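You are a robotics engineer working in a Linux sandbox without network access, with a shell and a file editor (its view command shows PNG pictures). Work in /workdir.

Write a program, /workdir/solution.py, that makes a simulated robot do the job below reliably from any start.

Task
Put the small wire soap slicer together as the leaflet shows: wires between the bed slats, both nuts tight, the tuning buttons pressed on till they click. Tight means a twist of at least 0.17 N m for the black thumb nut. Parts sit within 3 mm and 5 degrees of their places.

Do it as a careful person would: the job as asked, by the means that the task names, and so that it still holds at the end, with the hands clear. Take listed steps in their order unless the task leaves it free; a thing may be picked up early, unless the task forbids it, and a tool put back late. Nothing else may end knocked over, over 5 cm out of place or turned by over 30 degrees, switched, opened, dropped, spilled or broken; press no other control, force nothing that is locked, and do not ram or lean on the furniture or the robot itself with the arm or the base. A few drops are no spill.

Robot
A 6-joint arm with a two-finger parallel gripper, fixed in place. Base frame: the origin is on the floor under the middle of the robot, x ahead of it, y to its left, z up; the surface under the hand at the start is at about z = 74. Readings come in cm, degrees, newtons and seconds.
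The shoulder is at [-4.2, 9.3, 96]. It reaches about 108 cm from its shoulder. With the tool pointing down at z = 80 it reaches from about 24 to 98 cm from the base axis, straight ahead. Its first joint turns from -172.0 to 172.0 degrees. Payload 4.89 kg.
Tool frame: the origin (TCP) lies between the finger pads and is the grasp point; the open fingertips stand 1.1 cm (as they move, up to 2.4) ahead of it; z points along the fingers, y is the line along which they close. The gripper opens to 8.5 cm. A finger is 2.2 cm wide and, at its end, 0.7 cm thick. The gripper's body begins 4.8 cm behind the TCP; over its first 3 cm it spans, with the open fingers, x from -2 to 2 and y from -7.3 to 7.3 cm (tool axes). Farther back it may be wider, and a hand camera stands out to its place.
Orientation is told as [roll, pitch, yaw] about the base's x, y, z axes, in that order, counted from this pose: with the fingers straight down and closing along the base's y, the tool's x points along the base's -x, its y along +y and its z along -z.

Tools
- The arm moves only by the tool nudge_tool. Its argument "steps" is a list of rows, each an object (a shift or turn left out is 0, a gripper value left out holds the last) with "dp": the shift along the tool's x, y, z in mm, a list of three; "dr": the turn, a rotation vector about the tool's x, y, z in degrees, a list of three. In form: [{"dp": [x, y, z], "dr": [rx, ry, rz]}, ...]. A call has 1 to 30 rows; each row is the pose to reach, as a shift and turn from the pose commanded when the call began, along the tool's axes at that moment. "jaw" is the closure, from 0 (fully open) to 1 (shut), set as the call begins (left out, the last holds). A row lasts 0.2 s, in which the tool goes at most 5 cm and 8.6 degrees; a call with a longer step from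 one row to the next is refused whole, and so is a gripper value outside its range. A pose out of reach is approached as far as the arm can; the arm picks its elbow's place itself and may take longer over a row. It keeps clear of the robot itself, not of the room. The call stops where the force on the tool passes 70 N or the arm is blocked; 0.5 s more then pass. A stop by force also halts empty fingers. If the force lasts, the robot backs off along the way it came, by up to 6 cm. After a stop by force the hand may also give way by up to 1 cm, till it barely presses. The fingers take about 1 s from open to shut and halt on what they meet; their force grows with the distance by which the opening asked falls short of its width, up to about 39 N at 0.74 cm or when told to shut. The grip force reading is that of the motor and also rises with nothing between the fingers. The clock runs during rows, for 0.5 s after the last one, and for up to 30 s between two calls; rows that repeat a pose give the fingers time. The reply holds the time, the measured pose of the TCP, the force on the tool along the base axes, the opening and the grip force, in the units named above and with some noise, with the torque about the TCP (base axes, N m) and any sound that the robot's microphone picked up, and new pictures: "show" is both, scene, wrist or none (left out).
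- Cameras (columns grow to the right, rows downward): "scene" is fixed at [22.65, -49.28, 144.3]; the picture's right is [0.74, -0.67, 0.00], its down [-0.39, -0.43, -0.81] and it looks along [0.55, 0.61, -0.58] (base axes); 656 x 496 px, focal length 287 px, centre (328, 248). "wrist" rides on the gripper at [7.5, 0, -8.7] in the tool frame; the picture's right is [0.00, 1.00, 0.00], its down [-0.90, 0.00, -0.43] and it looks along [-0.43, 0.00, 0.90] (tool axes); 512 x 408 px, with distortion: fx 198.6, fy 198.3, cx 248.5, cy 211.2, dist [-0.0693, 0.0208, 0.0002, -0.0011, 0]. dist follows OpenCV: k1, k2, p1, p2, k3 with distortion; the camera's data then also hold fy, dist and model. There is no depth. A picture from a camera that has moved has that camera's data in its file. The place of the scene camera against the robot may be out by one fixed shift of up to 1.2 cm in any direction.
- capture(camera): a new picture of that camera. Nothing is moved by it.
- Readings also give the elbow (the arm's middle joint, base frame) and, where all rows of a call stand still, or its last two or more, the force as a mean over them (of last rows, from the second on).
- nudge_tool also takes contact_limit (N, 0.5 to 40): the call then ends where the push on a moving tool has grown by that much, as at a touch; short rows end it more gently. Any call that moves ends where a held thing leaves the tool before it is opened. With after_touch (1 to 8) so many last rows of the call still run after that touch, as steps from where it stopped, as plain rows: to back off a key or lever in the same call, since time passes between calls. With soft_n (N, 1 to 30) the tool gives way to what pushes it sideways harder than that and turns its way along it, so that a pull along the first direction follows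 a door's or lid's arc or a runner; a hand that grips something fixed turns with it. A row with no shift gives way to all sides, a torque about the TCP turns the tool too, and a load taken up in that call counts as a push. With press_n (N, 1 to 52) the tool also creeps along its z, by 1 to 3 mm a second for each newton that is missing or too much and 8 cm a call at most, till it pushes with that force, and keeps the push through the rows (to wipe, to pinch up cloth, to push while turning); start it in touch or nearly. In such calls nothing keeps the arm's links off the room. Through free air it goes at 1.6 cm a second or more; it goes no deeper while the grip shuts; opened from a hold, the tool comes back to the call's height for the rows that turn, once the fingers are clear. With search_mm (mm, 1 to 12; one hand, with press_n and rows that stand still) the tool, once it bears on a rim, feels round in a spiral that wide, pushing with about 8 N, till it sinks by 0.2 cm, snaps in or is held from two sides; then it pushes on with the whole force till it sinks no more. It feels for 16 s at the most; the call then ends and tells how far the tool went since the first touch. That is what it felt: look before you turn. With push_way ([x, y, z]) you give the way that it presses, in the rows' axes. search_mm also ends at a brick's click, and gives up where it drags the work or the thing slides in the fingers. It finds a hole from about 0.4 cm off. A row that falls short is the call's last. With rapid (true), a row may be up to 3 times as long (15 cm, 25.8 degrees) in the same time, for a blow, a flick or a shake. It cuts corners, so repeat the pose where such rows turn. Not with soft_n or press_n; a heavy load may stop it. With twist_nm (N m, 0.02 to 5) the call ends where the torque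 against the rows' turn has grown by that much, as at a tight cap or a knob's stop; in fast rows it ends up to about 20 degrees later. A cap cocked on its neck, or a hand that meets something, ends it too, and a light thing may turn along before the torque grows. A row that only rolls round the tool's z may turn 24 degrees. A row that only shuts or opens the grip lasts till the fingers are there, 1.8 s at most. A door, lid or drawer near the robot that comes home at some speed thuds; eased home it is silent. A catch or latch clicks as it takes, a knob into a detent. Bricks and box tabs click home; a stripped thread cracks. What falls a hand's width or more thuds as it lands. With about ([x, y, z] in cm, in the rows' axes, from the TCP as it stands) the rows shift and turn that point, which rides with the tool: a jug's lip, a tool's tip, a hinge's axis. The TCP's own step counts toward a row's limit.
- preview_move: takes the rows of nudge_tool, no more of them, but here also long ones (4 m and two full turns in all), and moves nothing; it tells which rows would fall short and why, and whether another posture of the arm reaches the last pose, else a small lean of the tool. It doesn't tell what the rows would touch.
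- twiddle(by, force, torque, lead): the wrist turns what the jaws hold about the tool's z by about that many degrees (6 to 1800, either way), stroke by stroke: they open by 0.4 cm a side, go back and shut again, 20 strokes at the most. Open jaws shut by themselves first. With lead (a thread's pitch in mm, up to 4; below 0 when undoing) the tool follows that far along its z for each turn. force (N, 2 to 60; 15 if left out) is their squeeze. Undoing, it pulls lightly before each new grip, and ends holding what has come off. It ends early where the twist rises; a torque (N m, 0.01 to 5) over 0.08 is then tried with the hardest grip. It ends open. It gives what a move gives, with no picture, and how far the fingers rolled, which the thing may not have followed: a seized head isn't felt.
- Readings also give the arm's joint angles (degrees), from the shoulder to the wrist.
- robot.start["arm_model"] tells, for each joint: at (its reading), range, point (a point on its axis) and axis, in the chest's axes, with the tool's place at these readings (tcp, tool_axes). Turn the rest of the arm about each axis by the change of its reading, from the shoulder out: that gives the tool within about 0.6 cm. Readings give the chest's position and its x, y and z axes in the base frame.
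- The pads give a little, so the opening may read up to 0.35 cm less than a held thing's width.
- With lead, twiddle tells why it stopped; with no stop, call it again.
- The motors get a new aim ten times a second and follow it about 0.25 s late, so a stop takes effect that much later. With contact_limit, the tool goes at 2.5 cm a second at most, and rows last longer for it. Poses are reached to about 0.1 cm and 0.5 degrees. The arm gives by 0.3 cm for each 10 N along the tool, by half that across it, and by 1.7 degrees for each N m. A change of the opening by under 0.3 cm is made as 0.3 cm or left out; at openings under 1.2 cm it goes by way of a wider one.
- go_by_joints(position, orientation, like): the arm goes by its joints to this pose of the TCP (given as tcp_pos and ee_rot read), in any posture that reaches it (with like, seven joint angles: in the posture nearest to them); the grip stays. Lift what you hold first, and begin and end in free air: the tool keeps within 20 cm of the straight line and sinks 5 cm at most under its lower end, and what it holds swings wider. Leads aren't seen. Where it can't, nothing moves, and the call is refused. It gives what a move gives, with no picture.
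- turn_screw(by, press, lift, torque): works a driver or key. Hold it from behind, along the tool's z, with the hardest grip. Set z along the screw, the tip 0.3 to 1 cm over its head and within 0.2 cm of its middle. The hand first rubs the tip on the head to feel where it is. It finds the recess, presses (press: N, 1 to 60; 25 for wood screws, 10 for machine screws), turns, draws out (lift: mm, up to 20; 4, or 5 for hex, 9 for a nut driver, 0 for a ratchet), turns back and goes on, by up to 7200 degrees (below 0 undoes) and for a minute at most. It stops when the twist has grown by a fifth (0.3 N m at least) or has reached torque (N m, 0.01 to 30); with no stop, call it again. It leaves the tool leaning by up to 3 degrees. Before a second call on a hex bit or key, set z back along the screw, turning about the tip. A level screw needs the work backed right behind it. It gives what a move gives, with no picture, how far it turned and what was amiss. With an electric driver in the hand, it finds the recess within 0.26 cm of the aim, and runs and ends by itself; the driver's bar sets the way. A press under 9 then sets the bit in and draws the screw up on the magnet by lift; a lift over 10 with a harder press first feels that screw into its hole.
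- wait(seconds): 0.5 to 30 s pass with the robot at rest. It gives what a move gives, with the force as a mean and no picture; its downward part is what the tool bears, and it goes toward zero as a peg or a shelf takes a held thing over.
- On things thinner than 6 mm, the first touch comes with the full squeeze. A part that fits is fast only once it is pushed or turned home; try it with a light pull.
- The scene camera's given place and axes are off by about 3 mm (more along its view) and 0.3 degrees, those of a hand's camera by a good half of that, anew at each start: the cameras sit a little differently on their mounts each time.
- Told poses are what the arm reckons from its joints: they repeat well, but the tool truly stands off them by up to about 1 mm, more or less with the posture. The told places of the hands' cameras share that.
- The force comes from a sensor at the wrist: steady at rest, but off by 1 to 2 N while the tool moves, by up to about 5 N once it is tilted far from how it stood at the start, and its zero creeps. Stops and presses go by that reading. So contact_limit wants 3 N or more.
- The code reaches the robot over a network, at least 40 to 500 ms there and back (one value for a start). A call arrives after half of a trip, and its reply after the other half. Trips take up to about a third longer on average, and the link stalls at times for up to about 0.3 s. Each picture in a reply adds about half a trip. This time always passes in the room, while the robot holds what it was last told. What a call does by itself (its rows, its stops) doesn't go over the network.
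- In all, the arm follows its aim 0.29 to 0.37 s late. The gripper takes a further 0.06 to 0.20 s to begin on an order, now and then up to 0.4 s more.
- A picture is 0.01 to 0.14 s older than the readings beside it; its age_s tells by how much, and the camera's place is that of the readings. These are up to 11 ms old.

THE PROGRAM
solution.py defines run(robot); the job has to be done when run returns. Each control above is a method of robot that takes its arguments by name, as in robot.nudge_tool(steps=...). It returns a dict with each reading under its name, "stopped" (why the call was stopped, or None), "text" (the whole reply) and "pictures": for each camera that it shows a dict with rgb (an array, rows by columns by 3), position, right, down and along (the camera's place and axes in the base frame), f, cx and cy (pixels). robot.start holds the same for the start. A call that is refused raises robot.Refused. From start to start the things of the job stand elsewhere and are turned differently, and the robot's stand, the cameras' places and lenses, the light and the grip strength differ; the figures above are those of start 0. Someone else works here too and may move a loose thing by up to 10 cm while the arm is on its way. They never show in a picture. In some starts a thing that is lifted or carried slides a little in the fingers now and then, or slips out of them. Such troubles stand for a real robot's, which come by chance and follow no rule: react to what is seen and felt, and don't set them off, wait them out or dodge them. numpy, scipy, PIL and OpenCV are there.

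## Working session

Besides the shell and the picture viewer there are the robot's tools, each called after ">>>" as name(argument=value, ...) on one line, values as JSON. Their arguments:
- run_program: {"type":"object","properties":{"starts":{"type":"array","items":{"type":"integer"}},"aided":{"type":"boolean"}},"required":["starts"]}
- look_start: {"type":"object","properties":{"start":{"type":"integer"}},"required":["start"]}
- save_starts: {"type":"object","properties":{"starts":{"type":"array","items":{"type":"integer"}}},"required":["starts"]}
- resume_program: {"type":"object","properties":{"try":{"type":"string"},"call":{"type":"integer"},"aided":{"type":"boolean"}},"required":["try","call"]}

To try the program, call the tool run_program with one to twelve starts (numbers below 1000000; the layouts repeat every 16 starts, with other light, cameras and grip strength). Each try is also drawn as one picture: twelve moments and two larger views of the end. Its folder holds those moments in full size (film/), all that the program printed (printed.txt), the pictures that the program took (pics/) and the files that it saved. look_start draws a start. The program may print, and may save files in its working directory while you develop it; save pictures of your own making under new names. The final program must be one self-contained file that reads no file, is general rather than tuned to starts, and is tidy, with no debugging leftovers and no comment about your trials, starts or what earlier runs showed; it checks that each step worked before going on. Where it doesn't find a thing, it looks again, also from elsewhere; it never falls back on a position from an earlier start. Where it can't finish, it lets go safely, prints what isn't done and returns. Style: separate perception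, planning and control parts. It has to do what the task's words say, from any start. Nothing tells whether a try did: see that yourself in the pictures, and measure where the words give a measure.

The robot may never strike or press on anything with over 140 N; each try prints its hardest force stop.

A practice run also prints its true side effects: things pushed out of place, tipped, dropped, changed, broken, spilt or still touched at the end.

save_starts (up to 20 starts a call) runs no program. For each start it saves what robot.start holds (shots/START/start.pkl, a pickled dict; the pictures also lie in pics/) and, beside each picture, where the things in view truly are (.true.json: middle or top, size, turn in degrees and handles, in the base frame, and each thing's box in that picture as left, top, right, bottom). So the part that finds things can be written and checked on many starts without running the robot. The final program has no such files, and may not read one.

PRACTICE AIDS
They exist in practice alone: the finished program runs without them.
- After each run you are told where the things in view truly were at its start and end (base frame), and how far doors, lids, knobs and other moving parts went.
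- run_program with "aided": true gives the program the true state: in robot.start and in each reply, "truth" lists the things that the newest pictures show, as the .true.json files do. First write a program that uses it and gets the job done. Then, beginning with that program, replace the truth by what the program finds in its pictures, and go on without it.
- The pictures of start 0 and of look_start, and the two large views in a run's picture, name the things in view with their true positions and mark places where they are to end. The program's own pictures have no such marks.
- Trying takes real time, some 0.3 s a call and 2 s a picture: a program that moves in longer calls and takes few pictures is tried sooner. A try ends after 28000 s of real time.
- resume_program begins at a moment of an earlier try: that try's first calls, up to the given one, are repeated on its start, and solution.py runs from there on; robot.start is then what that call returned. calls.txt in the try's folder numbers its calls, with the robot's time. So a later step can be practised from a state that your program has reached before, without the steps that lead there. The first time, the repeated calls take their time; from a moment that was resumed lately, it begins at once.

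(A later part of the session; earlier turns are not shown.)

```bash
cd /workdir && cat src/30_scene.py
```

```text
# ======================================================================================
# Perception: what is where on the table
# ======================================================================================

NOMINAL_LEVEL = 74.0
LOOSE = (1.0, 1.0, 0.5, 8.0, 3.0, 10.0)         # play of a part that does not lie flat
FALLEN = (1.0, 1.0, 1.0, 12.0, 12.0, 12.0)      # and of one that may lie anyhow
IN_HAND = (0.3, 0.04, 0.12, 0.3, 2.0, 0.3)      # of a held part, along and about the tool's axes
SLID = (0.15, 0.04, 0.6, 0.3, 4.0, 0.3)         # and of one that has slid in the fingers
HALF_LENGTHS = {"slat": 5.55, "strap": 3.5}
FIXTURES = ("frame", "board", "leaflet")


@dataclass(eq=False)
class Thing:
    kind: str
    pose: np.ndarray
    seat: np.ndarray = None       # its pose on the frame, once it has been put there
    askew: bool = False           # it does not simply stand on the table or on a board

    @property
    def position(self):
        return self.pose[:3, 3]

    @property
    def centre(self):
        return apply(self.pose, middle(self.kind))

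    @property
    def solids(self):
        return [solid.moved(self.pose) for solid in SHAPES[self.kind]]

    @property
    def points(self):
        return apply(self.pose, body(self.kind)[1])

    def distance(self, points, limit):
        """Least distance of the points from this thing, up to the limit."""
        solids, own = body(self.kind)
        local = apply(inverse(self.pose), points)
        near = ((local > own.min(axis=0) - limit) & (local < own.max(axis=0) + limit)).all(axis=1)
        return min(limit, solids.distance(local[near]).min()) if near.any() else limit


def ways_to_lie(kind, pose):
    """Guesses at the pose of a fallen part that looks roughly like one standing at this pose."""
    centre, yaw = apply(pose, middle(kind)), bearing(pose[:3, 0])
    ground = np.append(centre[:2], pose[2, 3])
    if kind in ROUND:
        return [lying(kind, stance, ground, yaw) for stance in STANCES[kind]
                for yaw in range(0, 360, 45 if abs(stance[2, 2]) < 0.99 else 360)]
    tilts = [0 * X, 14 * X, -14 * X] + ([10 * Y, -10 * Y] if kind == "arm" else [])
    guesses = [lying(kind, stance, 0 * X, end) for stance in STANCES[kind]
               for end in ((0,) if kind == "strap" else (0, 180))]
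    return [upright(*ground, yaw) @ turn(tilt) @ guess for guess in guesses for tilt in tilts]


class Scene:
    """The table and the things on it, as last seen."""

    def __init__(self):
        self.level, self.things = NOMINAL_LEVEL, []
        self.last_seen, self.vacated = {}, {kind: [] for kind in SEATS}
        self.table_axes, self.table_limits = np.eye(3)[:2], np.array([[-1e3, -1e3], [1e3, 1e3]])

    # ---- what is known ----

    def all(self, kind):
        return [thing for thing in self.things if thing.kind == kind]

    def loose(self, kind):
        return [thing for thing in self.all(kind) if thing.seat is None]

    @property
    def mounted(self):
        return [thing for thing in self.things if thing.seat is not None]

    @property
    def frame(self):
        return self.all("frame")[0]

    def missing(self):
        return [kind for kind, count in COUNTS.items() if len(self.all(kind)) < count]

    def forget(self, thing):
        self.things.remove(thing)
        self.last_seen[thing.kind] = thing.centre

    def move_frame(self, pose):
        self.frame.pose = pose
        for thing in self.mounted:
            thing.pose = pose @ thing.seat

    def solids(self, without=()):
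        """What can hide a part from the camera."""
        return [solid for thing in self.things if thing not in without and thing.kind != "board"
                for solid in thing.solids]

    def clearance(self, points, without=(), limit=2.0):
        """Least distance of the points from the things, up to the limit."""
        return min([thing.distance(points, limit) for thing in self.things if thing not in without], default=limit)

    def inset(self, points):
        """How far the points stay inside the table's two ends, and inside its two long sides."""
        local = np.atleast_2d(points) @ self.table_axes.T
        return np.minimum(local - self.table_limits[0], self.table_limits[1] - local).min(axis=0)

    def headroom(self, points):
        """Least distance of the points from the table's top and from whatever stands beyond its ends."""
        return min(points[:, 2].min() - self.level, self.inset(points)[0] - 0.5)

    def board_depth(self, points):
        """For each point, how far inside a board's outline it is; negative beside the boards."""
        half = SHAPES["board"][0].half[:2]
        return np.max([(half - np.abs(apply(inverse(board.pose), points)[:, :2])).min(axis=1)
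                       for board in self.all("board")] + [np.full(len(points), -99.0)], axis=0)

    def rest(self, kind, pose):
        """How a part at this spot stands on the table, on a board or across its edge, and the play of that."""
        flat = upright(*pose[:2, 3], self.level, bearing(pose[:3, 0]))
        if kind in FIXTURES:
            return flat, LEVEL
        ys = np.linspace(-1, 1, 29) * HALF_LENGTHS.get(kind, 0.5)
        depths = self.board_depth(apply(flat, ys[:, None] * Y))
        if depths[len(ys) // 2] > 0:
            return shift(z=BOARD_THICKNESS) @ flat, LEVEL if depths[len(ys) // 2] > 1.0 else LOOSE
        if depths.max() < 0:
            return flat, LEVEL if depths.max() < -0.8 else LOOSE
        edge = min(ys[depths >= 0], key=abs)
        low = -np.sign(edge) * ys[-1]
        tilt = math.degrees(math.asin(np.clip(BOARD_THICKNESS / (edge - low), -0.3, 0.3)))
        return flat @ shift(y=low) @ turn(X, tilt) @ shift(y=-low), LOOSE

    def overlaps(self, thing):
        """Whether a thing would take up room that a known one holds."""
        boards = self.all("board")
        if thing.kind == "board":
            return any(gap(thing.pose, board.pose)[0] < 20 for board in boards)
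        return self.clearance(thing.points, boards + [thing], 0.1) < -0.3

    def bears(self, thing):
        """Whether a thing could lie so: on something, and sunk into nothing."""
        points = thing.points
        return -0.35 < min(points[:, 2].min() - self.level, self.clearance(points, [thing], 1.0)) < 0.45

    # ---- finding things ----

    def trace_table(self, views):
        """The table's outline: the rectangle round what has the colour of the frame's surroundings."""
        xs, ys = (start + np.arange(-80, 80, 0.5) for start in self.frame.position[:2])
        hue = level_map(views, [np.log((view.smooth[..., 0] + 10) / (view.smooth[..., 2] + 10)) for view in views],
                        xs, ys, self.level)
        wood = np.nanpercentile(hue[np.hypot(*np.meshgrid(xs - xs.mean(), ys - ys.mean())) < 15], 70)
        labels, _ = ndimage.label(ndimage.binary_opening(np.abs(hue - wood) < 0.2, iterations=2))
        sizes = np.bincount(labels.ravel())
        top = (labels > 0) & (sizes[labels] > 0.1 * sizes[1:].max())
        cells = np.argwhere(top & ~ndimage.binary_erosion(top))
        rim = np.column_stack([xs[cells[:, 0]], ys[cells[:, 1]]])
        headings = np.radians(bearing(self.frame.position) + np.arange(-60, 60, 0.25))
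        depths = rim @ np.array([np.cos(headings), np.sin(headings)])
        on_front_edge = depths < np.percentile(depths, 1, axis=0) + 0.8
        front = rim[on_front_edge[:, on_front_edge.sum(axis=0).argmax()]]
        self.table_axes = turn(Z, bearing(np.linalg.svd(front - front.mean(axis=0))[2][0]))[:3, :2].T
        local = rim @ self.table_axes[:, :2].T
        self.table_limits = np.array([local.min(axis=0), local.max(axis=0)])

    def standing(self, views, kinds, centre, radius):
        """Things of these kinds, best first, that seem to stand on free ground around the centre."""
        others, found = self.solids(), []
        for kind in kinds:
            level = self.level + (0 if kind in FIXTURES else BOARD_THICKNESS)
            tries = 2 * (COUNTS[kind] - len(self.all(kind))) + (1 if kind in FIXTURES else 4)
            for pose, score in spot(views, kind, level, centre, radius):
                guess, play = self.rest(kind, pose)
                if tries and self.inset(pose[:3, 3]).min() > 0 and not self.overlaps(Thing(kind, guess)):
                    if any(len(visible_edges(view, Thing(kind, guess).solids, others).points) > 8 for view in views):
                        tries -= 1
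                        fit = fit_part(views, SHAPES[kind], guess, play, others, search=5)
                        if fit.merit > 0.5:
                            found.append((fit.merit + 0.5 * score, Thing(kind, fit.pose)))
        return [thing for _, thing in sorted(found, key=lambda item: -item[0])]

    def identify(self, views, kinds, centre, radius):
        """Add those missing things of these kinds that the pictures show standing around the centre."""
        for thing in self.standing(views, kinds, centre, radius):
            if thing.kind in self.missing() and not self.overlaps(thing):
                self.things.append(thing)

    def best_fit(self, views, kind, guesses):
        """The thing, and its merit, that explains the pictures best, starting from each of these poses."""
        others, shape = self.solids(), SHAPES[kind]
        fits = [fit_part(views, shape, guess, FALLEN, others, 10, (2.5, 1.5), 0.45) for guess in guesses]
        fits = [fit_part(views, shape, fit.pose, FALLEN, others, 5)
                for fit in sorted(fits, key=lambda fit: -fit.merit)[:4]]
        options = [(fit.merit, Thing(kind, fit.pose, askew=True)) for fit in fits]
        for fit in fits:
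            guess, play = self.rest(kind, fit.pose)
            if lean(fit.pose) < 25 and abs(guess[2, 3] - fit.pose[2, 3]) < 0.5:
                standing = fit_part(views, shape, guess, play, others, 5)
                options.append((standing.merit + 0.04, Thing(kind, standing.pose)))
        return max((option for option in options if self.bears(option[1])), key=lambda option: option[0],
                   default=(0.0, None))

    def candidates(self, views, kind, centre, radius):
        """Things, best first, that may be a lost part lying anyhow around the centre."""
        hiding, rough, found = Solids(self.solids()), [], []
        for height in np.arange(0, 4.1, BOARD_THICKNESS):
            for pose, _ in spot(views, kind, self.level + height, centre, radius)[:25]:
                thing = Thing(kind, pose)
                if self.inset(thing.centre).min() > 0 and all(
                        np.linalg.norm(other.centre - thing.centre) > 1.5 for other in self.all(kind)):
                    rough.append((likeness(views, kind, pose, hiding), thing))
        tried = []
        for _, thing in sorted(rough, key=lambda item: -item[0]):
            if len(tried) < 4 and all(np.linalg.norm(thing.centre - other.centre) > 2.0 for other in tried):
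                tried.append(thing)
                found.append(self.best_fit(views, kind, ways_to_lie(kind, thing.pose)))
                if found[-1][0] > 0.75:
                    break
        return [thing for merit, thing in sorted(found, key=lambda item: -item[0]) if merit > 0.45]

    def resolve(self, thing, views):
        """Settle from close pictures how a candidate lies. Returns False if it is no such part."""
        kind = thing.kind
        standing = shift(*thing.centre) @ turn(Z, bearing(thing.pose[:3, 1]) - 90) @ shift(*-middle(kind))
        merit, best = self.best_fit(views, kind, [thing.pose] + ways_to_lie(kind, standing))
        if merit < 0.52:
            return False
        thing.pose, thing.askew = best.pose, best.askew
        other_way = flipped(kind, thing.pose)
        if kind == "button":
            hiding = Solids(self.solids())
            if socket_shows(views, other_way, hiding) > socket_shows(views, thing.pose, hiding):
                thing.pose, thing.askew = other_way, True
        elif kind == "strap" and lean(thing.pose) > 90:
            thing.pose = other_way
        return True

    # ---- measuring things ----

    def stance(self, thing):
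        """The best guess at a loose thing's pose, and its play."""
        guess, play = self.rest(thing.kind, thing.pose)
        return (thing.pose, LOOSE) if thing.askew or play is LOOSE else (guess, play)

    def refresh(self, thing, views):
        """Refine a loose thing's pose in close pictures, unless it is hidden. Returns False if it has gone."""
        guess, play = self.stance(thing)
        others = self.solids([thing])
        if sum(len(visible_edges(view, thing.solids, others).points) for view in views) < 16:
            return True
        fit = fit_part(views, SHAPES[thing.kind], guess, play, others)
        if fit.support > 0.42:
            thing.pose = fit.pose
        return fit.support > 0.42

    def fit_assembly(self, views, guess, play, search=8):
        """Fit the frame and all that is mounted on it as one body."""
        shape = SHAPES["frame"] + [solid.moved(thing.seat) for thing in self.mounted for solid in SHAPES[thing.kind]]
        return fit_part(views, shape, guess, play, self.solids([self.frame, *self.mounted]), search)

    def accept_frame(self, fit):
        sure = fit.support > 0.55 and fit.count > 60
        if sure:
            self.move_frame(fit.pose)
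        return sure

    def measure_frame(self, views):
        """Refine the frame's pose, and with it all that is mounted. Returns False if it is not where it was."""
        fit = self.fit_assembly(views, self.rest("frame", self.frame.pose)[0], (0.3, 0.3, 0.04, 0.05, 0.05, 1.5))
        return self.accept_frame(fit)

    def find_moved_frame(self, views):
        """Find the frame, with what is mounted on it, near where it was."""
        guesses = [pose for pose, _ in spot(views, "frame", self.level, self.frame.position, 14)[:5]]
        fits = [self.fit_assembly(views, guess, LEVEL, 10) for guess in guesses + [self.frame.pose]]
        return self.accept_frame(max(fits, key=lambda fit: fit.merit))

    def measure_held(self, thing, in_hand, view):
        """A held part's pose in the hand, also if it has slid down the pads; None if it is not found there."""
        axes, fits = np.abs(in_hand[:3, :3]), []
        for slide, play, search in ((0.0, IN_HAND, 8), (0.6, SLID, 14)):
            fits.append(fit_part([view], SHAPES[thing.kind], view.tool @ shift(z=slide) @ in_hand,
                                 np.concatenate([play[:3] @ axes, play[3:] @ axes]), self.solids([thing]), search))
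        best = fits[1] if fits[1].merit > fits[0].merit + 0.12 else fits[0]
        return inverse(view.tool) @ best.pose if best.support > 0.45 else None

    def is_seated(self, thing, views):
        """Whether the pictures show a mounted part at its seat."""
        fit = fit_part(views, SHAPES[thing.kind], thing.pose, (0.3, 0.3, 0.3, 2, 2, 2), self.solids([thing]))
        distance, angle = gap(thing.pose, fit.pose)
        return fit.support > 0.5 and distance < 0.35 and angle < 3.0
```

```bash
cd /workdir && cat src/40_kinematics.py src/45_grips.py src/50_planner.py
```

```text
# ======================================================================================
# Planning: what the arm can reach, and paths between poses
# ======================================================================================

POINTING_DOWN = turn(Y, 180)
JOINT_RADIUS = 6.5


def hand_pose(position, yaw):
    """The hand pointing down with its camera facing the heading yaw."""
    return upright(*position, yaw) @ POINTING_DOWN


def raised(pose, height):
    return shift(z=height) @ pose


def backed(pose, distance):
    """The hand drawn back along its fingers."""
    return pose @ shift(z=-distance)


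class Kinematics:
    """Closed-form postures of the six-joint arm, elbow up and wrist above the tool."""
    ROLL_LIMIT = 165.0

    def __init__(self, start):
        model = start["arm_model"]
        points, axes = np.array(model["point"], float), np.array(model["axis"], float)
        chest, across = np.array(start["chest position"], float), axes[1]

        def span(first, second):
            return np.linalg.norm(np.cross(second - first, across))

        self.base = chest + points[0] * (1, 1, 0) + points[1] * Z
        self.upper, self.fore = span(points[1], points[3]), span(points[3], points[4])
        wrist = points[5] + axes[5] * ((points[6] - points[5]) @ axes[5])
        self.offset = (wrist - points[0]) @ across
        self.link = span(points[4], wrist)
        self.hand = np.linalg.norm(np.array(model["tcp"]) - wrist)

    def _wrist(self, tool):
        """The wrist's place as seen from the base, the first joint's angle, and the wrist's two other axes."""
        wrist = tool[:3, 3] - self.hand * tool[:3, 2] - self.base
        radius = max(math.hypot(wrist[0], wrist[1]), self.offset + 1.0)
        pan = bearing(wrist) - math.degrees(math.asin(self.offset / radius))
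        across = turn(Z, pan)[:3, 1]
        return wrist, pan, across, unit(np.cross(tool[:3, 2], across))

    def posture(self, tool):
        """The first joint's angle, the last joint's angle, and the reach (cm) to spare."""
        wrist, pan, across, outward = self._wrist(tool)
        stretch = np.linalg.norm(np.cross(wrist - self.link * outward, across))
        roll = math.degrees(math.atan2(outward @ tool[:3, 1], -outward @ tool[:3, 0]))
        return pan, roll, min(self.upper + self.fore - 0.25 - stretch, stretch - 22.0)

    def joints(self, tool):
        """The middles of the wrist's three housings, from the hand back to the forearm."""
        wrist, _, across, outward = self._wrist(tool)
        return self.base + np.cumsum([wrist, -self.link * outward, -self.offset * across], axis=0)

    def spare(self, tool):
        """Reach to spare (cm); negative where the pose is out of reach or the last joint at its end."""
        _, roll, reach = self.posture(tool)
        return reach if abs(roll) <= self.ROLL_LIMIT else -abs(roll) / 10

    def between(self, first, second, share):
        """A pose on the way from first to second, along which the last joint never wraps round."""
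        tilts, yaws = [], []
        for pose in (first, second):
            axis = np.cross(-Z, pose[:3, 2])
            tilts.append(unit(axis) * math.degrees(math.atan2(np.linalg.norm(axis), -pose[2, 2])))
            yaw = bearing((turn(-tilts[-1]) @ pose)[:3, 0] * -1)
            pan, roll, _ = self.posture(pose)
            yaws.append(pan - roll + wrap(yaw - pan + roll))
        position, tilt, yaw = ((1 - share) * a + share * b for a, b in ((first[:3, 3], second[:3, 3]), tilts, yaws))
        return shift(*position) @ turn(tilt) @ turn(Z, yaw) @ POINTING_DOWN

    def path(self, first, second, speed=4.4, spin=7.5):
        """Poses for one row each (speed in cm, spin in degrees a row), easing in and out."""
        samples = [self.between(first, second, share) for share in np.linspace(0, 1, 9)]
        angle = sum(gap(a, b)[1] for a, b in zip(samples, samples[1:]))
        rows = max(gap(first, second)[0] / speed, angle / spin)
        weights = np.ones(max(1, math.ceil(rows + (1 if rows > 0.3 else 0))))
        weights[[0, -1]] = 0.5
        return [self.between(first, second, share) for share in np.cumsum(weights) / weights.sum()]


# ======================================================================================
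# Planning: how parts are gripped
# ======================================================================================

@dataclass
class Grip:
    pose: np.ndarray           # of the hand
    width: float               # of the part between the pads
    opening: float             # of the fingers on the way in and out


@dataclass
class Handling:
    """How one kind of part is gripped when it stands upright, and brought to its seat."""
    holds: list                # poses of the hand in the part's frame
    spins: range               # turns about its z that leave the part as it was
    width: float
    opening: float
    hover: float               # height over the seat from which the part goes straight down
    tolerance: float           # how much too high it may bear and still count as entered
    pivot: float = 2.3         # the point on the tool's z about which a grip may lean


ANY_WAY = range(0, 360, 15)
HANDLING = {
    "slat": Handling([hand_pose((0, -5.2, 3.95), yaw) for yaw in (0, 180)], range(1), 0.68, 2.4, 2.0, 0.3),
    "arm": Handling([hand_pose((0, 0, 12.4), yaw) for yaw in (0, 180)], range(1), 1.58, 4.0, 3.4, 0.4, pivot=0.75),
    "strap": Handling([hand_pose((0, 2.3, 2.6), yaw) for yaw in (90, 270)], range(0, 360, 180), 1.58, 2.6, 2.4, 0.3),
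    "nut": Handling([hand_pose((0, 0, 2.7), 0)], ANY_WAY, 2.44, 3.3, 2.0, 1.2),
    "button": Handling([hand_pose((0, 0, 2.75), 0)], ANY_WAY, 1.78, 2.7, 2.1, 0.45)}
FRAME_HOLDS = ([hand_pose((0, y, 3.0), yaw) for y in BAR_YS for yaw in (0, 180)]
               + [hand_pose((side * RAIL_X, -1.0, 3.0), yaw) for side in SIDES for yaw in (90, 270)])
FRAME_WIDTH, FRAME_OPENING = 2.2, 3.8

DIAMETERS = [turn(Z, angle)[:3, 0] for angle in range(0, 180, 15)]
PINCHES = {    # where a part can be taken however it lies: a point, the line of closing, the width
    "slat": [((0, -5.2, z), Y, 0.68) for z in (2.1, 2.9)]
    + [((0, y, PLATE / 2), axis, width) for y in (-2, 1) for axis, width in ((X, 2.6), (Z, PLATE))],
    "arm": [((x, 0, 11.6), Y, 1.58) for x in (0, -3, 3)],
    "strap": [((0, y, PLATE / 2), axis, width) for y in (0, -2, 2) for axis, width in ((X, 1.58), (Z, PLATE))]
    + [((0, 0, PLATE / 2), Y, 6.98)],
    "nut": [((0, 0, 1.0), axis, 2.44) for axis in DIAMETERS] + [((0, 0, 0.75), Z, KNOB_HEIGHT)],
    "button": [((0, 0, 0.75), axis, 1.78) for axis in DIAMETERS] + [((0, 0, 0.75), Z, KNOB_HEIGHT)]}
STEEPEST = 40                  # how far the hand may tip, close over a top


def squared(in_hand, hold, pivot):
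    """A part's pose in the hand once the pads have centred it and turned it square to themselves."""
    slip = shift(z=-pivot) @ in_hand @ hold @ shift(z=pivot)
    kept = shift(slip[0, 3], 0, slip[2, 3]) @ turn(Y, rotation_vector(slip)[1])
    return shift(z=pivot) @ kept @ shift(z=-pivot) @ inverse(hold)


def lowest_finger(pose, opening):
    """The height of the fingers' lowest corner."""
    corners = [(x, side * (opening / 2 + 0.7), fingertip(opening)) for x in (-1.1, 1.1) for side in SIDES]
    return apply(pose, corners)[:, 2].min()


def pinches(thing):
    """Grips on a part as it lies, each with a cost for how little of the pads it uses."""
    pose, ground = thing.pose, thing.points[:, 2].min()
    if thing.kind in ROUND:
        pose = pose @ turn(Z, math.degrees(math.atan2(-pose[2, 0], pose[2, 1])))
    for point, axis, width in PINCHES[thing.kind]:
        closing = pose[:3, :3] @ axis
        slope = math.degrees(math.asin(np.clip(closing[2], -1, 1)))
        if abs(slope) > STEEPEST:
            continue
        square = upright(*apply(pose, point), bearing(closing) - 90) @ turn(X, slope)
        for pitch, depth, offset in itertools.product(range(-STEEPEST, STEEPEST + 1, 10), (0.7, 0.4, 0.1),
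                                                      (0, -0.5, 0.5)):
            hand = square @ turn(Y, pitch) @ POINTING_DOWN @ shift(offset, 0, depth - fingertip(width))
            if lowest_finger(hand, width + 0.9) > ground + 0.04 and lean(hand) >= 179 - STEEPEST:
                yield 0.2 * abs(pitch) + 0.5 * abs(slope) - 25 * depth + 8 * abs(offset), Grip(hand, width, width + 0.9)


def righting(kind, in_hand, opening):
    """How to tip the hand so that a held part comes to lie nearer to upright.

    Returns a cost, and the hand's pose that sets the part down at the origin.
    """
    top = (POINTING_DOWN @ in_hand)[:3, 2]
    if kind == "strap" and top[2] < 0:
        top = -top
    angle = math.degrees(math.acos(np.clip(top[2], -1, 1)))
    axis = unit(np.cross(top, Z) + 1e-6 * Y)
    options = []
    for tip in {min(angle, step) for step in range(0, STEEPEST + 1, 10)}:
        pose = turn(axis, tip) @ POINTING_DOWN
        underside = apply(pose @ in_hand, body(kind)[1])[:, 2].min()
        lowest = min(underside, lowest_finger(pose, opening) - 0.05)
        left = angle - tip
        more_grips = (left > (22 if kind != "strap" else 52)) + (left > 115)
        on_end = 0.0 if kind in ROUND else abs((pose @ in_hand)[2, 1])
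        cost = 100 * more_grips + min(left, abs(left - 90), 180 - left) + 200 * on_end ** 2
        cost += 40 * (underside - lowest) + 0.2 * tip
        options.append((cost, shift(*-apply(pose @ in_hand, middle(kind))[:2], -lowest) @ pose))
    return min(options, key=lambda option: option[0])


# ======================================================================================
# Planning: grips, viewpoints and free ways in the scene
# ======================================================================================

REACH_MARGIN, EASY_REACH = 0.3, 1.0
WALL_MARGIN = 3.0
LOOK_HEIGHT = 4.5              # behind a grip, for the last look at a part
APPROACH = (0.0, 1.1, 2.2, 3.3, LOOK_HEIGHT)


class Mishap(Exception):
    """A step did not work out, or there is no way to do it."""


@dataclass
class Transfer:
    """The way to take a part to its seat."""
    spin: float                # the part's turn about its z in which the hold applies
    hold: np.ndarray
    seat: np.ndarray           # turned as the part will sit


class Planner:
    """Answers where the hand can go."""

    def __init__(self, kinematics, scene):
        self.kinematics, self.scene = kinematics, scene
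        self.caution = 0.0     # a further berth, after the arm has met something unforeseen

    # ---- reach and room ----

    def outward(self, pose):
        return unit((pose[:3, 3] - self.kinematics.base) * (1, 1, 0))

    def reach(self, pose):
        return self.kinematics.posture(pose)[2]

    def way_in(self, pose):
        """The level direction that brings the arm within reach and off the table's ends; zero if it is there."""
        scene, way = self.scene, np.zeros(3)
        if self.reach(pose) <= REACH_MARGIN:
            way -= self.outward(pose)
        if min(scene.inset(self.kinematics.joints(pose))[0] - JOINT_RADIUS - self.caution,
               scene.inset(apply(pose, hand_points(4.0)))[0]) < WALL_MARGIN:
            along = scene.table_axes[0]
            way += along * np.sign(scene.table_limits[:, 0].mean() - pose[:3, 3] @ along)
        return unit(way)

    def drawn_in(self, pose):
        """The pose, shifted till the arm can take it."""
        for _ in range(80):
            way = self.way_in(pose)
            if not way.any():
                break
            pose = shift(*0.5 * way) @ pose
        return pose

    def leaned(self, pose, pivot):
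        """The pose, leaned about a point on its z till the arm can take it."""
        centre = apply(pose, pivot * Z)
        for _ in range(24):
            way = self.way_in(pose)
            if not way.any():
                break
            pose = shift(*centre) @ turn(np.cross(Z, way)) @ shift(*-centre) @ pose
        return pose

    def clearance(self, pose, points, without=(), limit=1.5):
        """Least distance of the wrist, and of these points of the tool, from the room and the things in it."""
        scene, radius = self.scene, JOINT_RADIUS + self.caution
        points, joints = apply(pose, points), self.kinematics.joints(pose)
        return min(scene.clearance(points, without, limit), scene.headroom(points),
                   scene.clearance(joints, without, limit + radius) - radius, scene.headroom(joints) - radius)

    def room(self, pose, opening, without=(), limit=0.45):
        """Clearance of the hand at this pose, apart from what is right under the fingertips."""
        return self.clearance(raised(pose, 0.35), hand_points(round(opening, 1)), without, limit)

    def awkwardness(self, pose, opening, without=(), approach=(0.0,)):
        """A cost for the last joint's turn and for lack of room, at a pose and these distances behind it."""
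        room = 0.45 if self.kinematics.spare(pose) >= 0 else -math.inf
        for distance in approach:
            if room > -0.1:
                room = min(room, self.room(backed(pose, distance), opening, without))
        return abs(self.kinematics.posture(pose)[1]) / 60 + 40 * (0.45 - room) if room > -0.1 else math.inf

    def hidden(self, thing, pose):
        """The share of a part that other things hide from the camera, with the hand at this pose."""
        points = thing.points
        points = points[::len(points) // 50 + 1] + 0.2 * Z
        return Solids(self.scene.solids([thing])).blocks((pose @ LENS)[:3, 3], points).mean()

    # ---- grips ----

    def grip(self, thing, spin, hold):
        """The grip on an upright part."""
        handling = HANDLING[thing.kind]
        return Grip(self.leaned(thing.pose @ turn(Z, spin) @ hold, handling.pivot), handling.width, handling.opening)

    def transfer(self, thing, seat, any_spin=True):
        """The best way to take a part to its seat; None if there is none from where it lies."""
        handling, options = HANDLING[thing.kind], []
        if lean(thing.pose) > 30:
            return None
        for hold in handling.holds:
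            picks, places = [], []
            for spin in handling.spins:
                pose = self.grip(thing, spin, hold).pose
                cost = gap(pose, thing.pose @ turn(Z, spin) @ hold)[1]
                cost += 6 * self.hidden(thing, backed(pose, LOOK_HEIGHT))
                picks.append((cost + self.awkwardness(pose, handling.opening, [thing], APPROACH), spin))
            for spin in handling.spins if any_spin else (0,):
                pose = self.scene.frame.pose @ seat @ turn(Z, spin) @ hold
                places.append((self.awkwardness(pose, handling.opening, [thing]), spin))
            pick, place = min(picks), min(places)
            options.append((pick[0] + place[0], Transfer(pick[1], hold, seat @ turn(Z, place[1]))))
        cost, transfer = min(options, key=lambda option: option[0])
        return transfer if cost < math.inf else None

    def rescue(self, thing):
        """The free grip from which a fallen or hemmed-in part is best stood up elsewhere."""
        options = [(cost + righting(thing.kind, inverse(grip.pose) @ thing.pose, grip.opening)[0], grip)
                   for cost, grip in pinches(thing)]
        least, best = math.inf, None
        for cost, grip in sorted(options, key=lambda option: option[0]):
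            if cost > least:
                break
            if thing.distance(apply(grip.pose, hand_points(round(grip.opening, 1))), 0.2) < 0.1:
                continue
            for pose in (grip.pose, grip.pose @ turn(Z, 180)):
                total = cost + 2 * self.awkwardness(pose, grip.opening, [thing], APPROACH)
                if total < least and self.kinematics.spare(backed(pose, LOOK_HEIGHT)) > 0:
                    least, best = total, Grip(pose, grip.width, grip.opening)
        if best is None:
            raise Mishap(f"there is no free grip on the {thing.kind}")
        return best

    def resting_place(self, thing, in_hand, opening):
        """The hand's pose that sets a held part down on a free, level spot, as upright as may be."""
        scene, own = self.scene, apply(in_hand, body(thing.kind)[1])
        hand, ground = righting(thing.kind, in_hand, opening)[1], [thing] + scene.all("board")
        points = np.vstack([hand_points(round(opening, 1)), own])
        ticks = np.arange(-45, 46, 3.0)
        spots = [upright(*(thing.position[:2] + step), 0) for step in itertools.product(ticks, ticks)]
        spots = sorted(spots, key=lambda spot: gap(spot, thing.pose)[0]) + scene.vacated[thing.kind]
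        spots = [spot for spot in spots if scene.inset(spot[:3, 3]).min() > 9
                 and self.reach(hand_pose((*spot[:2, 3], scene.level + 16), 0)) > EASY_REACH]
        for room in (5.0, 1.0):
            for spot in spots:
                base = scene.rest(thing.kind, spot)[0]
                if scene.clearance(apply(base, [Z]), ground, room + 1) < room + 1:
                    continue
                for yaw in range(0, 360, 45):
                    pose = upright(*base[:3, 3], bearing(base[:3, 0]) + yaw) @ hand
                    part = apply(pose, own)
                    depths = scene.board_depth(part)
                    if ((depths.min() > 0.2 * room or depths.max() < -0.5 * room) and scene.inset(part).min() > 3
                            and scene.clearance(part, ground, room) >= room
                            and self.kinematics.spare(raised(pose, 4.0)) > EASY_REACH and not self.way_in(pose).any()
                            and self.clearance(raised(pose, 1.5), points, [thing]) > 0.9):
                        return pose
        raise Mishap(f"there is no free spot for the {thing.kind}")

    def stroke(self, seat, without):
        """The headings (on the frame) between which the hand can turn a nut clockwise."""
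        handling, step, longest = HANDLING["nut"], 6, 102
        poses = {yaw: self.scene.frame.pose @ seat @ turn(Z, yaw) @ handling.holds[0] for yaw in range(0, 360, step)}
        rolls = {yaw: self.kinematics.posture(pose)[1] for yaw, pose in poses.items()}
        rooms = {yaw: self.room(pose, handling.opening, without, 0.6) if abs(rolls[yaw]) < 155 else -1.0
                 for yaw, pose in poses.items()}
        options = []
        for first, span in itertools.product(poses, range(36, longest + 1, step)):
            yaws = [yaw % 360 for yaw in range(first, first - span - 1, -step)]
            room = min(rooms[yaw] for yaw in yaws)
            if room > 0.45:
                options.append((span + 60 * room - max(abs(rolls[yaw]) for yaw in yaws) / 6, first, first - span))
        if not options:
            raise Mishap("there is no room to turn a nut")
        return max(options)[1:]

    # ---- ways ----

    def slack(self, way, points, without):
        """By how much the wrist and these points of the tool keep more than the needed distance on a way."""
        first, last = (self.clearance(pose, points, without) - 0.15 for pose in (way[0], way[-1]))
        ends, least = [(way[0], first), (way[-1], max(last, 0.3))], math.inf
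        for start, goal in zip(way, way[1:]):
            for pose in self.kinematics.path(start, goal, 1.5, 8.0):
                needed = min(1.4, *(room + 0.2 * math.hypot(*(pose - end)[:2, 3]) for end, room in ends))
                least = min(least, self.clearance(pose, points, without) - needed)
                if least < -0.8:
                    return least
        return least

    def route(self, start, goal, points, without=()):
        """The lowest way up, across and down on which the wrist and these points of the tool keep clear."""
        lowest, tried = max(start[2, 3], goal[2, 3], self.scene.level + 6 * self.caution), []
        for height in np.arange(lowest, max(lowest, self.scene.level + 36) + 1, 2.0):
            corners = [raised(pose, height - pose[2, 3]) for pose in (start, goal)]
            choices = [[self.drawn_in(pose), self.leaned(pose, 0)] if self.way_in(pose).any() else [pose]
                       for pose in corners]
            for vias in itertools.product(*choices):
                if min(self.kinematics.spare(pose) for pose in vias) >= 0:
                    tried.append((self.slack([start, *vias, goal], points, without), [*vias, goal]))
                    if tried[-1][0] >= 0:
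                        return tried[-1][1]
        slack, way = max(tried, key=lambda option: option[0], default=(-math.inf, None))
        if slack < -0.5:
            raise Mishap("there is no free way")
        return way

    # ---- viewpoints ----

    def lookout(self, point, height, swing=0.0):
        """A pose from which the wrist camera sees a point, with the hand swung about the vertical."""
        pose = hand_pose((*point[:2], self.scene.level + height), 0)
        pose = self.drawn_in(pose @ turn(Z, -self.kinematics.posture(pose)[1] - swing))
        while pose[2, 3] < self.scene.level + 36 and self.clearance(pose, hand_points(FULL_OPENING)) < 1.45:
            pose = self.drawn_in(raised(pose, 2.0))
        return pose

    def viewpoints(self, thing):
        """Three poses that show a part closely, from different sides."""
        height = thing.points[:, 2].max() + 4.0 - self.scene.level
        poses = {swing: self.lookout(thing.centre, height, swing) for swing in range(-150, 151, 30)}
        merits = {swing: (1.05 - self.hidden(thing, pose)) / math.dist((pose @ LENS)[:3, 3], thing.centre)
                  for swing, pose in poses.items()}
        spread = [swings for swings in itertools.combinations(poses, 3)
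                  if min(abs(wrap(a - b)) for a, b in itertools.combinations(swings, 2)) >= 90]
        swings = max(spread, key=lambda swings: sum(merits[swing] - 1e-6 * abs(swing) for swing in swings))
        return [poses[swing] for swing in swings]

    # ---- the frame's place ----

    def least_reach(self, frame_pose):
        """The reach to spare at the worst of the seats, with the frame at this pose."""
        return min(self.reach(raised(frame_pose @ seat @ HANDLING[kind].holds[0], HANDLING[kind].hover))
                   for kind, seats in SEATS.items() for seat in seats if kind != "strap")

    def nearer_frame_pose(self):
        """The least move of the frame that brings all its seats within easy reach."""
        scene, frame = self.scene, self.scene.frame
        inward, moving = -self.outward(frame.pose), [frame, *scene.mounted]

        def effort(move):
            distance = math.hypot(*move[:2])
            return max(distance / 4.5, 1) + distance / 9 + abs(move[2]) / 60

        moves = itertools.product(np.arange(0, 12.1, 0.75), np.arange(-4, 4.1, 1.0), range(-25, 26, 5))
        for depth, side, angle in sorted(moves, key=effort):
            pose = shift(*depth * inward + side * np.cross(Z, inward)) @ frame.pose @ turn(Z, angle)
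            if self.least_reach(pose) > EASY_REACH + 0.4:
                *way, end = (Thing("frame", blend(frame.pose, pose, share)).points for share in (0.25, 0.5, 0.75, 1))
                if (scene.inset(end).min() > 1.0 and scene.clearance(end, moving, 1.0) > 0.9
                        and all(scene.clearance(points, moving, 1.0) > 0.3 for points in way)):
                    return pose
        raise Mishap("there is no room to draw the frame nearer")

    def frame_hold(self, target):
        """The hold by which the frame is best slid to a pose."""
        def cost(hold):
            return (hold[:2, 3] @ hold[:2, 3] + self.awkwardness(self.scene.frame.pose @ hold, FRAME_OPENING)
                    + self.awkwardness(target @ hold, FRAME_OPENING, self.scene.things))

        hold = min(FRAME_HOLDS, key=cost)
        if cost(hold) == math.inf:
            raise Mishap("there is no free grip on the frame")
        return hold
```

```bash
cd /workdir && cat src/60_hand.py src/65_mover.py
```

```text
# ======================================================================================
# Control: the hand
# ======================================================================================

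SINKING_SPEED = 2.4      # cm a row; slow enough to stop gently on something unforeseen


class Hand:
    """Moves the tool to poses in the base frame and keeps the latest readings."""

    def __init__(self, robot):
        self.robot, self.reading = robot, robot.start
        self.kinematics = Kinematics(robot.start)
        self.aim, self.aim_known = self.pose, True
        self.mount = np.eye(4)
        self.clicks = 0

    @property
    def pose(self):
        pose = shift(*self.reading["tcp_pos"])
        pose[:3, :3] = Rotation.from_euler("xyz", self.reading["ee_rot"], degrees=True).as_matrix()
        return pose @ POINTING_DOWN

    @property
    def opening(self):
        return float(np.clip(self.reading["width"], 0.0, FULL_OPENING))

    @property
    def force(self):
        return np.array(self.reading.get("mean force", self.reading["ft_force"]), float)

    def call(self, control, **arguments):
        try:
            self.reading = control(**arguments)
        except self.robot.Refused as refusal:
            raise Mishap(f"the robot refused a move ({refusal})") from refusal
        heard = [line for line in self.reading["text"].splitlines() if line.startswith("heard")]
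        self.clicks += any("snap" in line or "click" in line for line in heard)

    def follow(self, poses, opening=None, **options):
        """Go through the poses, one row each. Returns why the robot stopped early, or None."""
        if opening is not None:
            options["jaw"] = float(np.clip(1 - opening / FULL_OPENING, 0.0, 1.0))
        if not self.aim_known:
            self.jump(self.aim)
        while poses:
            back = inverse(self.aim)
            count = next((k for k, pose in enumerate(poses[:30]) if gap(self.aim, pose)[1] > 150), 30)
            steps = [back @ pose for pose in poses[:count]]
            rows = [{"dp": (10 * step[:3, 3]).tolist(), "dr": rotation_vector(step).tolist()} for step in steps]
            self.call(self.robot.nudge_tool, steps=rows, **options)
            self.aim, poses = poses[len(steps) - 1], poses[count:]
            distance, angle = gap(self.aim, self.pose)
            stopped = self.reading["stopped"] or ("fell short" if distance > 3.5 or angle > 6.0 else None)
            if stopped or "press_n" in options:
                self.aim, self.aim_known = self.pose, False
                return stopped
        return None

    def move(self, *goals, speed=4.4, **options):
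        """Go straight from goal to goal."""
        poses = [self.aim]
        for goal in goals:
            sinking = poses[-1][2, 3] - goal[2, 3] > 0.5
            poses += self.kinematics.path(poses[-1], goal, min(speed, SINKING_SPEED) if sinking else speed)
        return self.follow(poses[1:], **options)

    def jump(self, goal):
        """Go by the joints to a pose nearby, after which the commanded pose is known exactly."""
        angles = Rotation.from_matrix((goal @ POINTING_DOWN)[:3, :3]).as_euler("xyz", degrees=True)
        self.call(self.robot.go_by_joints, position=goal[:3, 3].tolist(), orientation=angles.tolist(),
                  like=list(self.reading["joint angles"]))
        self.aim, self.aim_known = self.pose if self.reading["stopped"] else goal, True

    def touch_down(self, end, height, limit):
        """Sink from this height to a little below a pose, stopping at a touch of so many newtons."""
        return self.follow([raised(end, step) for step in np.arange(height, -0.3, -0.2)], contact_limit=limit)

    def rest(self, rows=2, **options):
        return self.follow([self.aim] * rows, **options)

    def look(self):
        self.rest(1, show="wrist")
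        return View(self.reading["pictures"]["wrist"], self.pose, self.opening, self.mount)


# ======================================================================================
# Control: moving about, taking and setting down
# ======================================================================================

class Mover:
    """Takes the hand, and what it holds, through the scene."""

    def __init__(self, hand, scene, planner):
        self.hand, self.scene, self.planner = hand, scene, planner
        self.held = self.grip = self.in_hand = None

    def travel(self, goal, opening=None):
        """Go to a pose by a free way; empty fingers take this opening."""
        hand, opening = self.hand, None if self.held else opening
        points = [hand_points(round(width, 1)) for width in (hand.opening, opening) if width is not None]
        if self.held:
            points.append(apply(self.in_hand, body(self.held.kind)[1]))
        stopped = hand.move(*self.planner.route(hand.aim, goal, np.vstack(points), [self.held]), opening=opening)
        self.check_hold()
        if stopped:
            self.planner.caution += 1.5
            self.withdraw(3.0)
            raise Mishap(f"the arm was stopped on its way ({stopped})")

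    def withdraw(self, distance):
        self.hand.move(self.planner.drawn_in(backed(self.hand.aim, distance)), speed=2.0)

    def lose(self, thing, why):
        self.scene.forget(thing)
        raise Mishap(f"the {thing.kind} {why}")

    def check_hold(self):
        if self.held:
            self.held.pose = self.hand.pose @ self.in_hand
            if self.hand.opening < self.grip.width - 0.35:
                thing, self.held = self.held, None
                self.lose(thing, "slipped from the fingers")

    def close_on(self, grip):
        """Go in along the fingers and shut them. Returns whether they hold; if not, they back out."""
        hand, start = self.hand, self.hand.aim
        hand.move(backed(grip.pose, 2.0), speed=2.0)
        stopped = hand.follow([backed(grip.pose, distance) for distance in np.linspace(1.6, 0, 5)], contact_limit=6)
        if gap(hand.pose, grip.pose)[0] < 0.45:
            if stopped:
                hand.jump(backed(hand.pose, 0.1))
            hand.rest(3, opening=0.0)
            if abs(hand.opening - grip.width) < 0.3:
                return True
            hand.rest(3, opening=max(grip.opening, hand.opening + 0.6))
        hand.move(start, speed=2.0)
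        return False

    def take(self, thing, grip):
        """Grip a part from just behind the grip, and lift it."""
        if not self.close_on(grip):
            self.lose(thing, "was not between the fingers")
        if not thing.askew:
            self.scene.vacated[thing.kind].append(thing.pose)
        self.held, self.grip, self.in_hand = thing, grip, inverse(self.hand.pose) @ thing.pose
        self.hand.move(self.planner.drawn_in(backed(self.hand.aim, 2.5)), speed=1.5)
        self.check_hold()

    def release(self):
        self.hand.rest(3, opening=self.grip.opening)
        self.held = None
        self.withdraw(3.5)

    def set_down(self):
        """Stand the held part on a free spot; how it then lies has to be seen anew."""
        thing = self.held
        end = self.planner.resting_place(thing, self.in_hand, self.grip.opening)
        self.travel(raised(end, 2.5))
        self.hand.touch_down(end, 2.3, 4)
        self.check_hold()
        self.release()
        self.scene.forget(thing)

    def let_go(self):
        """Lower the held part onto whatever is below it, and release it."""
        drop = self.held.points[:, 2].min() - self.scene.level
        self.hand.touch_down(raised(self.hand.aim, -drop), drop, 4)
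        self.release()


# ======================================================================================
# Control: looking for things
# ======================================================================================

SURVEY_BEARINGS, LAST_BEARING = (84, 65, 46, 27), 8      # the last one only once the table's end is known
SURVEY_RADII, SURVEY_HEIGHT = (68.0, 58.0, 76.0), 30.0
SEARCH_HEIGHT = 23.0


class Scout:
    """Takes the wrist camera to where it shows what the scene still lacks."""

    def __init__(self, mover):
        self.mover, self.hand, self.scene, self.planner = mover, mover.hand, mover.scene, mover.planner

    def look_from(self, poses):
        views = []
        for pose in poses:
            self.mover.travel(pose, FULL_OPENING)
            views.append(self.hand.look())
        return views

    def look_around(self, point, height, swings=(-100, 0, 100)):
        return self.look_from(self.planner.lookout(point, height, swing) for swing in swings)

    def sweep(self, bearings, radius=SURVEY_RADII[0]):
        """Pictures along an arc over the table."""
        foot, offset = self.hand.kinematics.base * (1, 1, 0), (radius, 0, self.scene.level + SURVEY_HEIGHT)
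        return self.look_from(self.planner.drawn_in(hand_pose(foot + apply(turn(Z, angle), offset), angle))
                              for angle in bearings)

    def survey(self):
        """Find the frame, calibrate the wrist camera on it, and find everything else."""
        scene = self.scene
        for radius in SURVEY_RADII:
            scene.things = []
            views = self.sweep(SURVEY_BEARINGS, radius)
            centre = views[2].tool[:3, 3]
            scene.identify(views, ["frame"], centre, 60)
            if not scene.all("frame"):
                continue
            scene.trace_table(views)
            views += self.sweep([LAST_BEARING], radius)
            scene.identify(views, ["leaflet", "arm"], centre, 60)
            close = self.look_around(scene.frame.position, 15, (-110, 0, 110))
            others = scene.solids([scene.frame])
            fit = fit_part(close + views, SHAPES["frame"], scene.frame.pose, (2, 2, 1, 0.05, 0.05, 5), others,
                           reaches=(6, 4, 2.5, 1.5, 1.5), calibrate=True)
            if all(fit_part([view], SHAPES["frame"], fit.pose, (0.05,) * 6, others, search=0).support > 0.55
                   for view in (views[2], *close)):
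                break
        else:
            raise Mishap("the frame was not found")
        self.hand.mount, scene.level = close[0].mount, fit.pose[2, 3]
        scene.things = [Thing("frame", fit.pose)]
        scene.trace_table(views)
        for kinds in (["leaflet", "board"], ["arm", "slat"], ["strap", "nut", "button"]):
            scene.identify(views, kinds, centre, 60)

    def examine(self, thing):
        """Close pictures of a part from three sides."""
        return self.look_from(self.planner.viewpoints(thing))

    def pick_out(self, views, kind, centre, radius):
        """Look closely at what may be a missing part in these pictures. Returns the part, or None."""
        scene, rejected = self.scene, []
        for propose in (lambda: scene.standing(views, [kind], centre, radius)[:2],
                        lambda: scene.candidates(views, kind, centre, radius)):
            for thing in propose():
                if all(np.linalg.norm(thing.centre - place) > 0.5 for place in rejected):
                    rejected.append(thing.centre)
                    scene.things.append(thing)
                    try:
                        close = self.examine(thing)
                    finally:
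                        scene.things.remove(thing)
                    if scene.resolve(thing, close):
                        scene.things.append(thing)
                        return thing
        return None

    def search(self, kind):
        """Find a missing part, however it lies: round where it was last seen, then all over the table."""
        scene = self.scene
        places = [scene.last_seen[kind]] if kind in scene.last_seen else []
        for place in places + [scene.frame.position] + [board.position for board in scene.all("board")]:
            views = self.look_around(place, SEARCH_HEIGHT)
            if math.dist(place[:2], scene.frame.position[:2]) < 25 and not scene.measure_frame(views):
                scene.find_moved_frame(views)
            thing = self.pick_out(views, kind, place, 24)
            if thing:
                return thing
        return self.pick_out(self.sweep([*SURVEY_BEARINGS, LAST_BEARING]), kind, scene.frame.position, 60)

    def find_frame_again(self):
        if not self.scene.find_moved_frame(self.look_around(self.scene.frame.position, SEARCH_HEIGHT, (-60, 0, 60))):
            raise Mishap("the frame was lost from sight")
```

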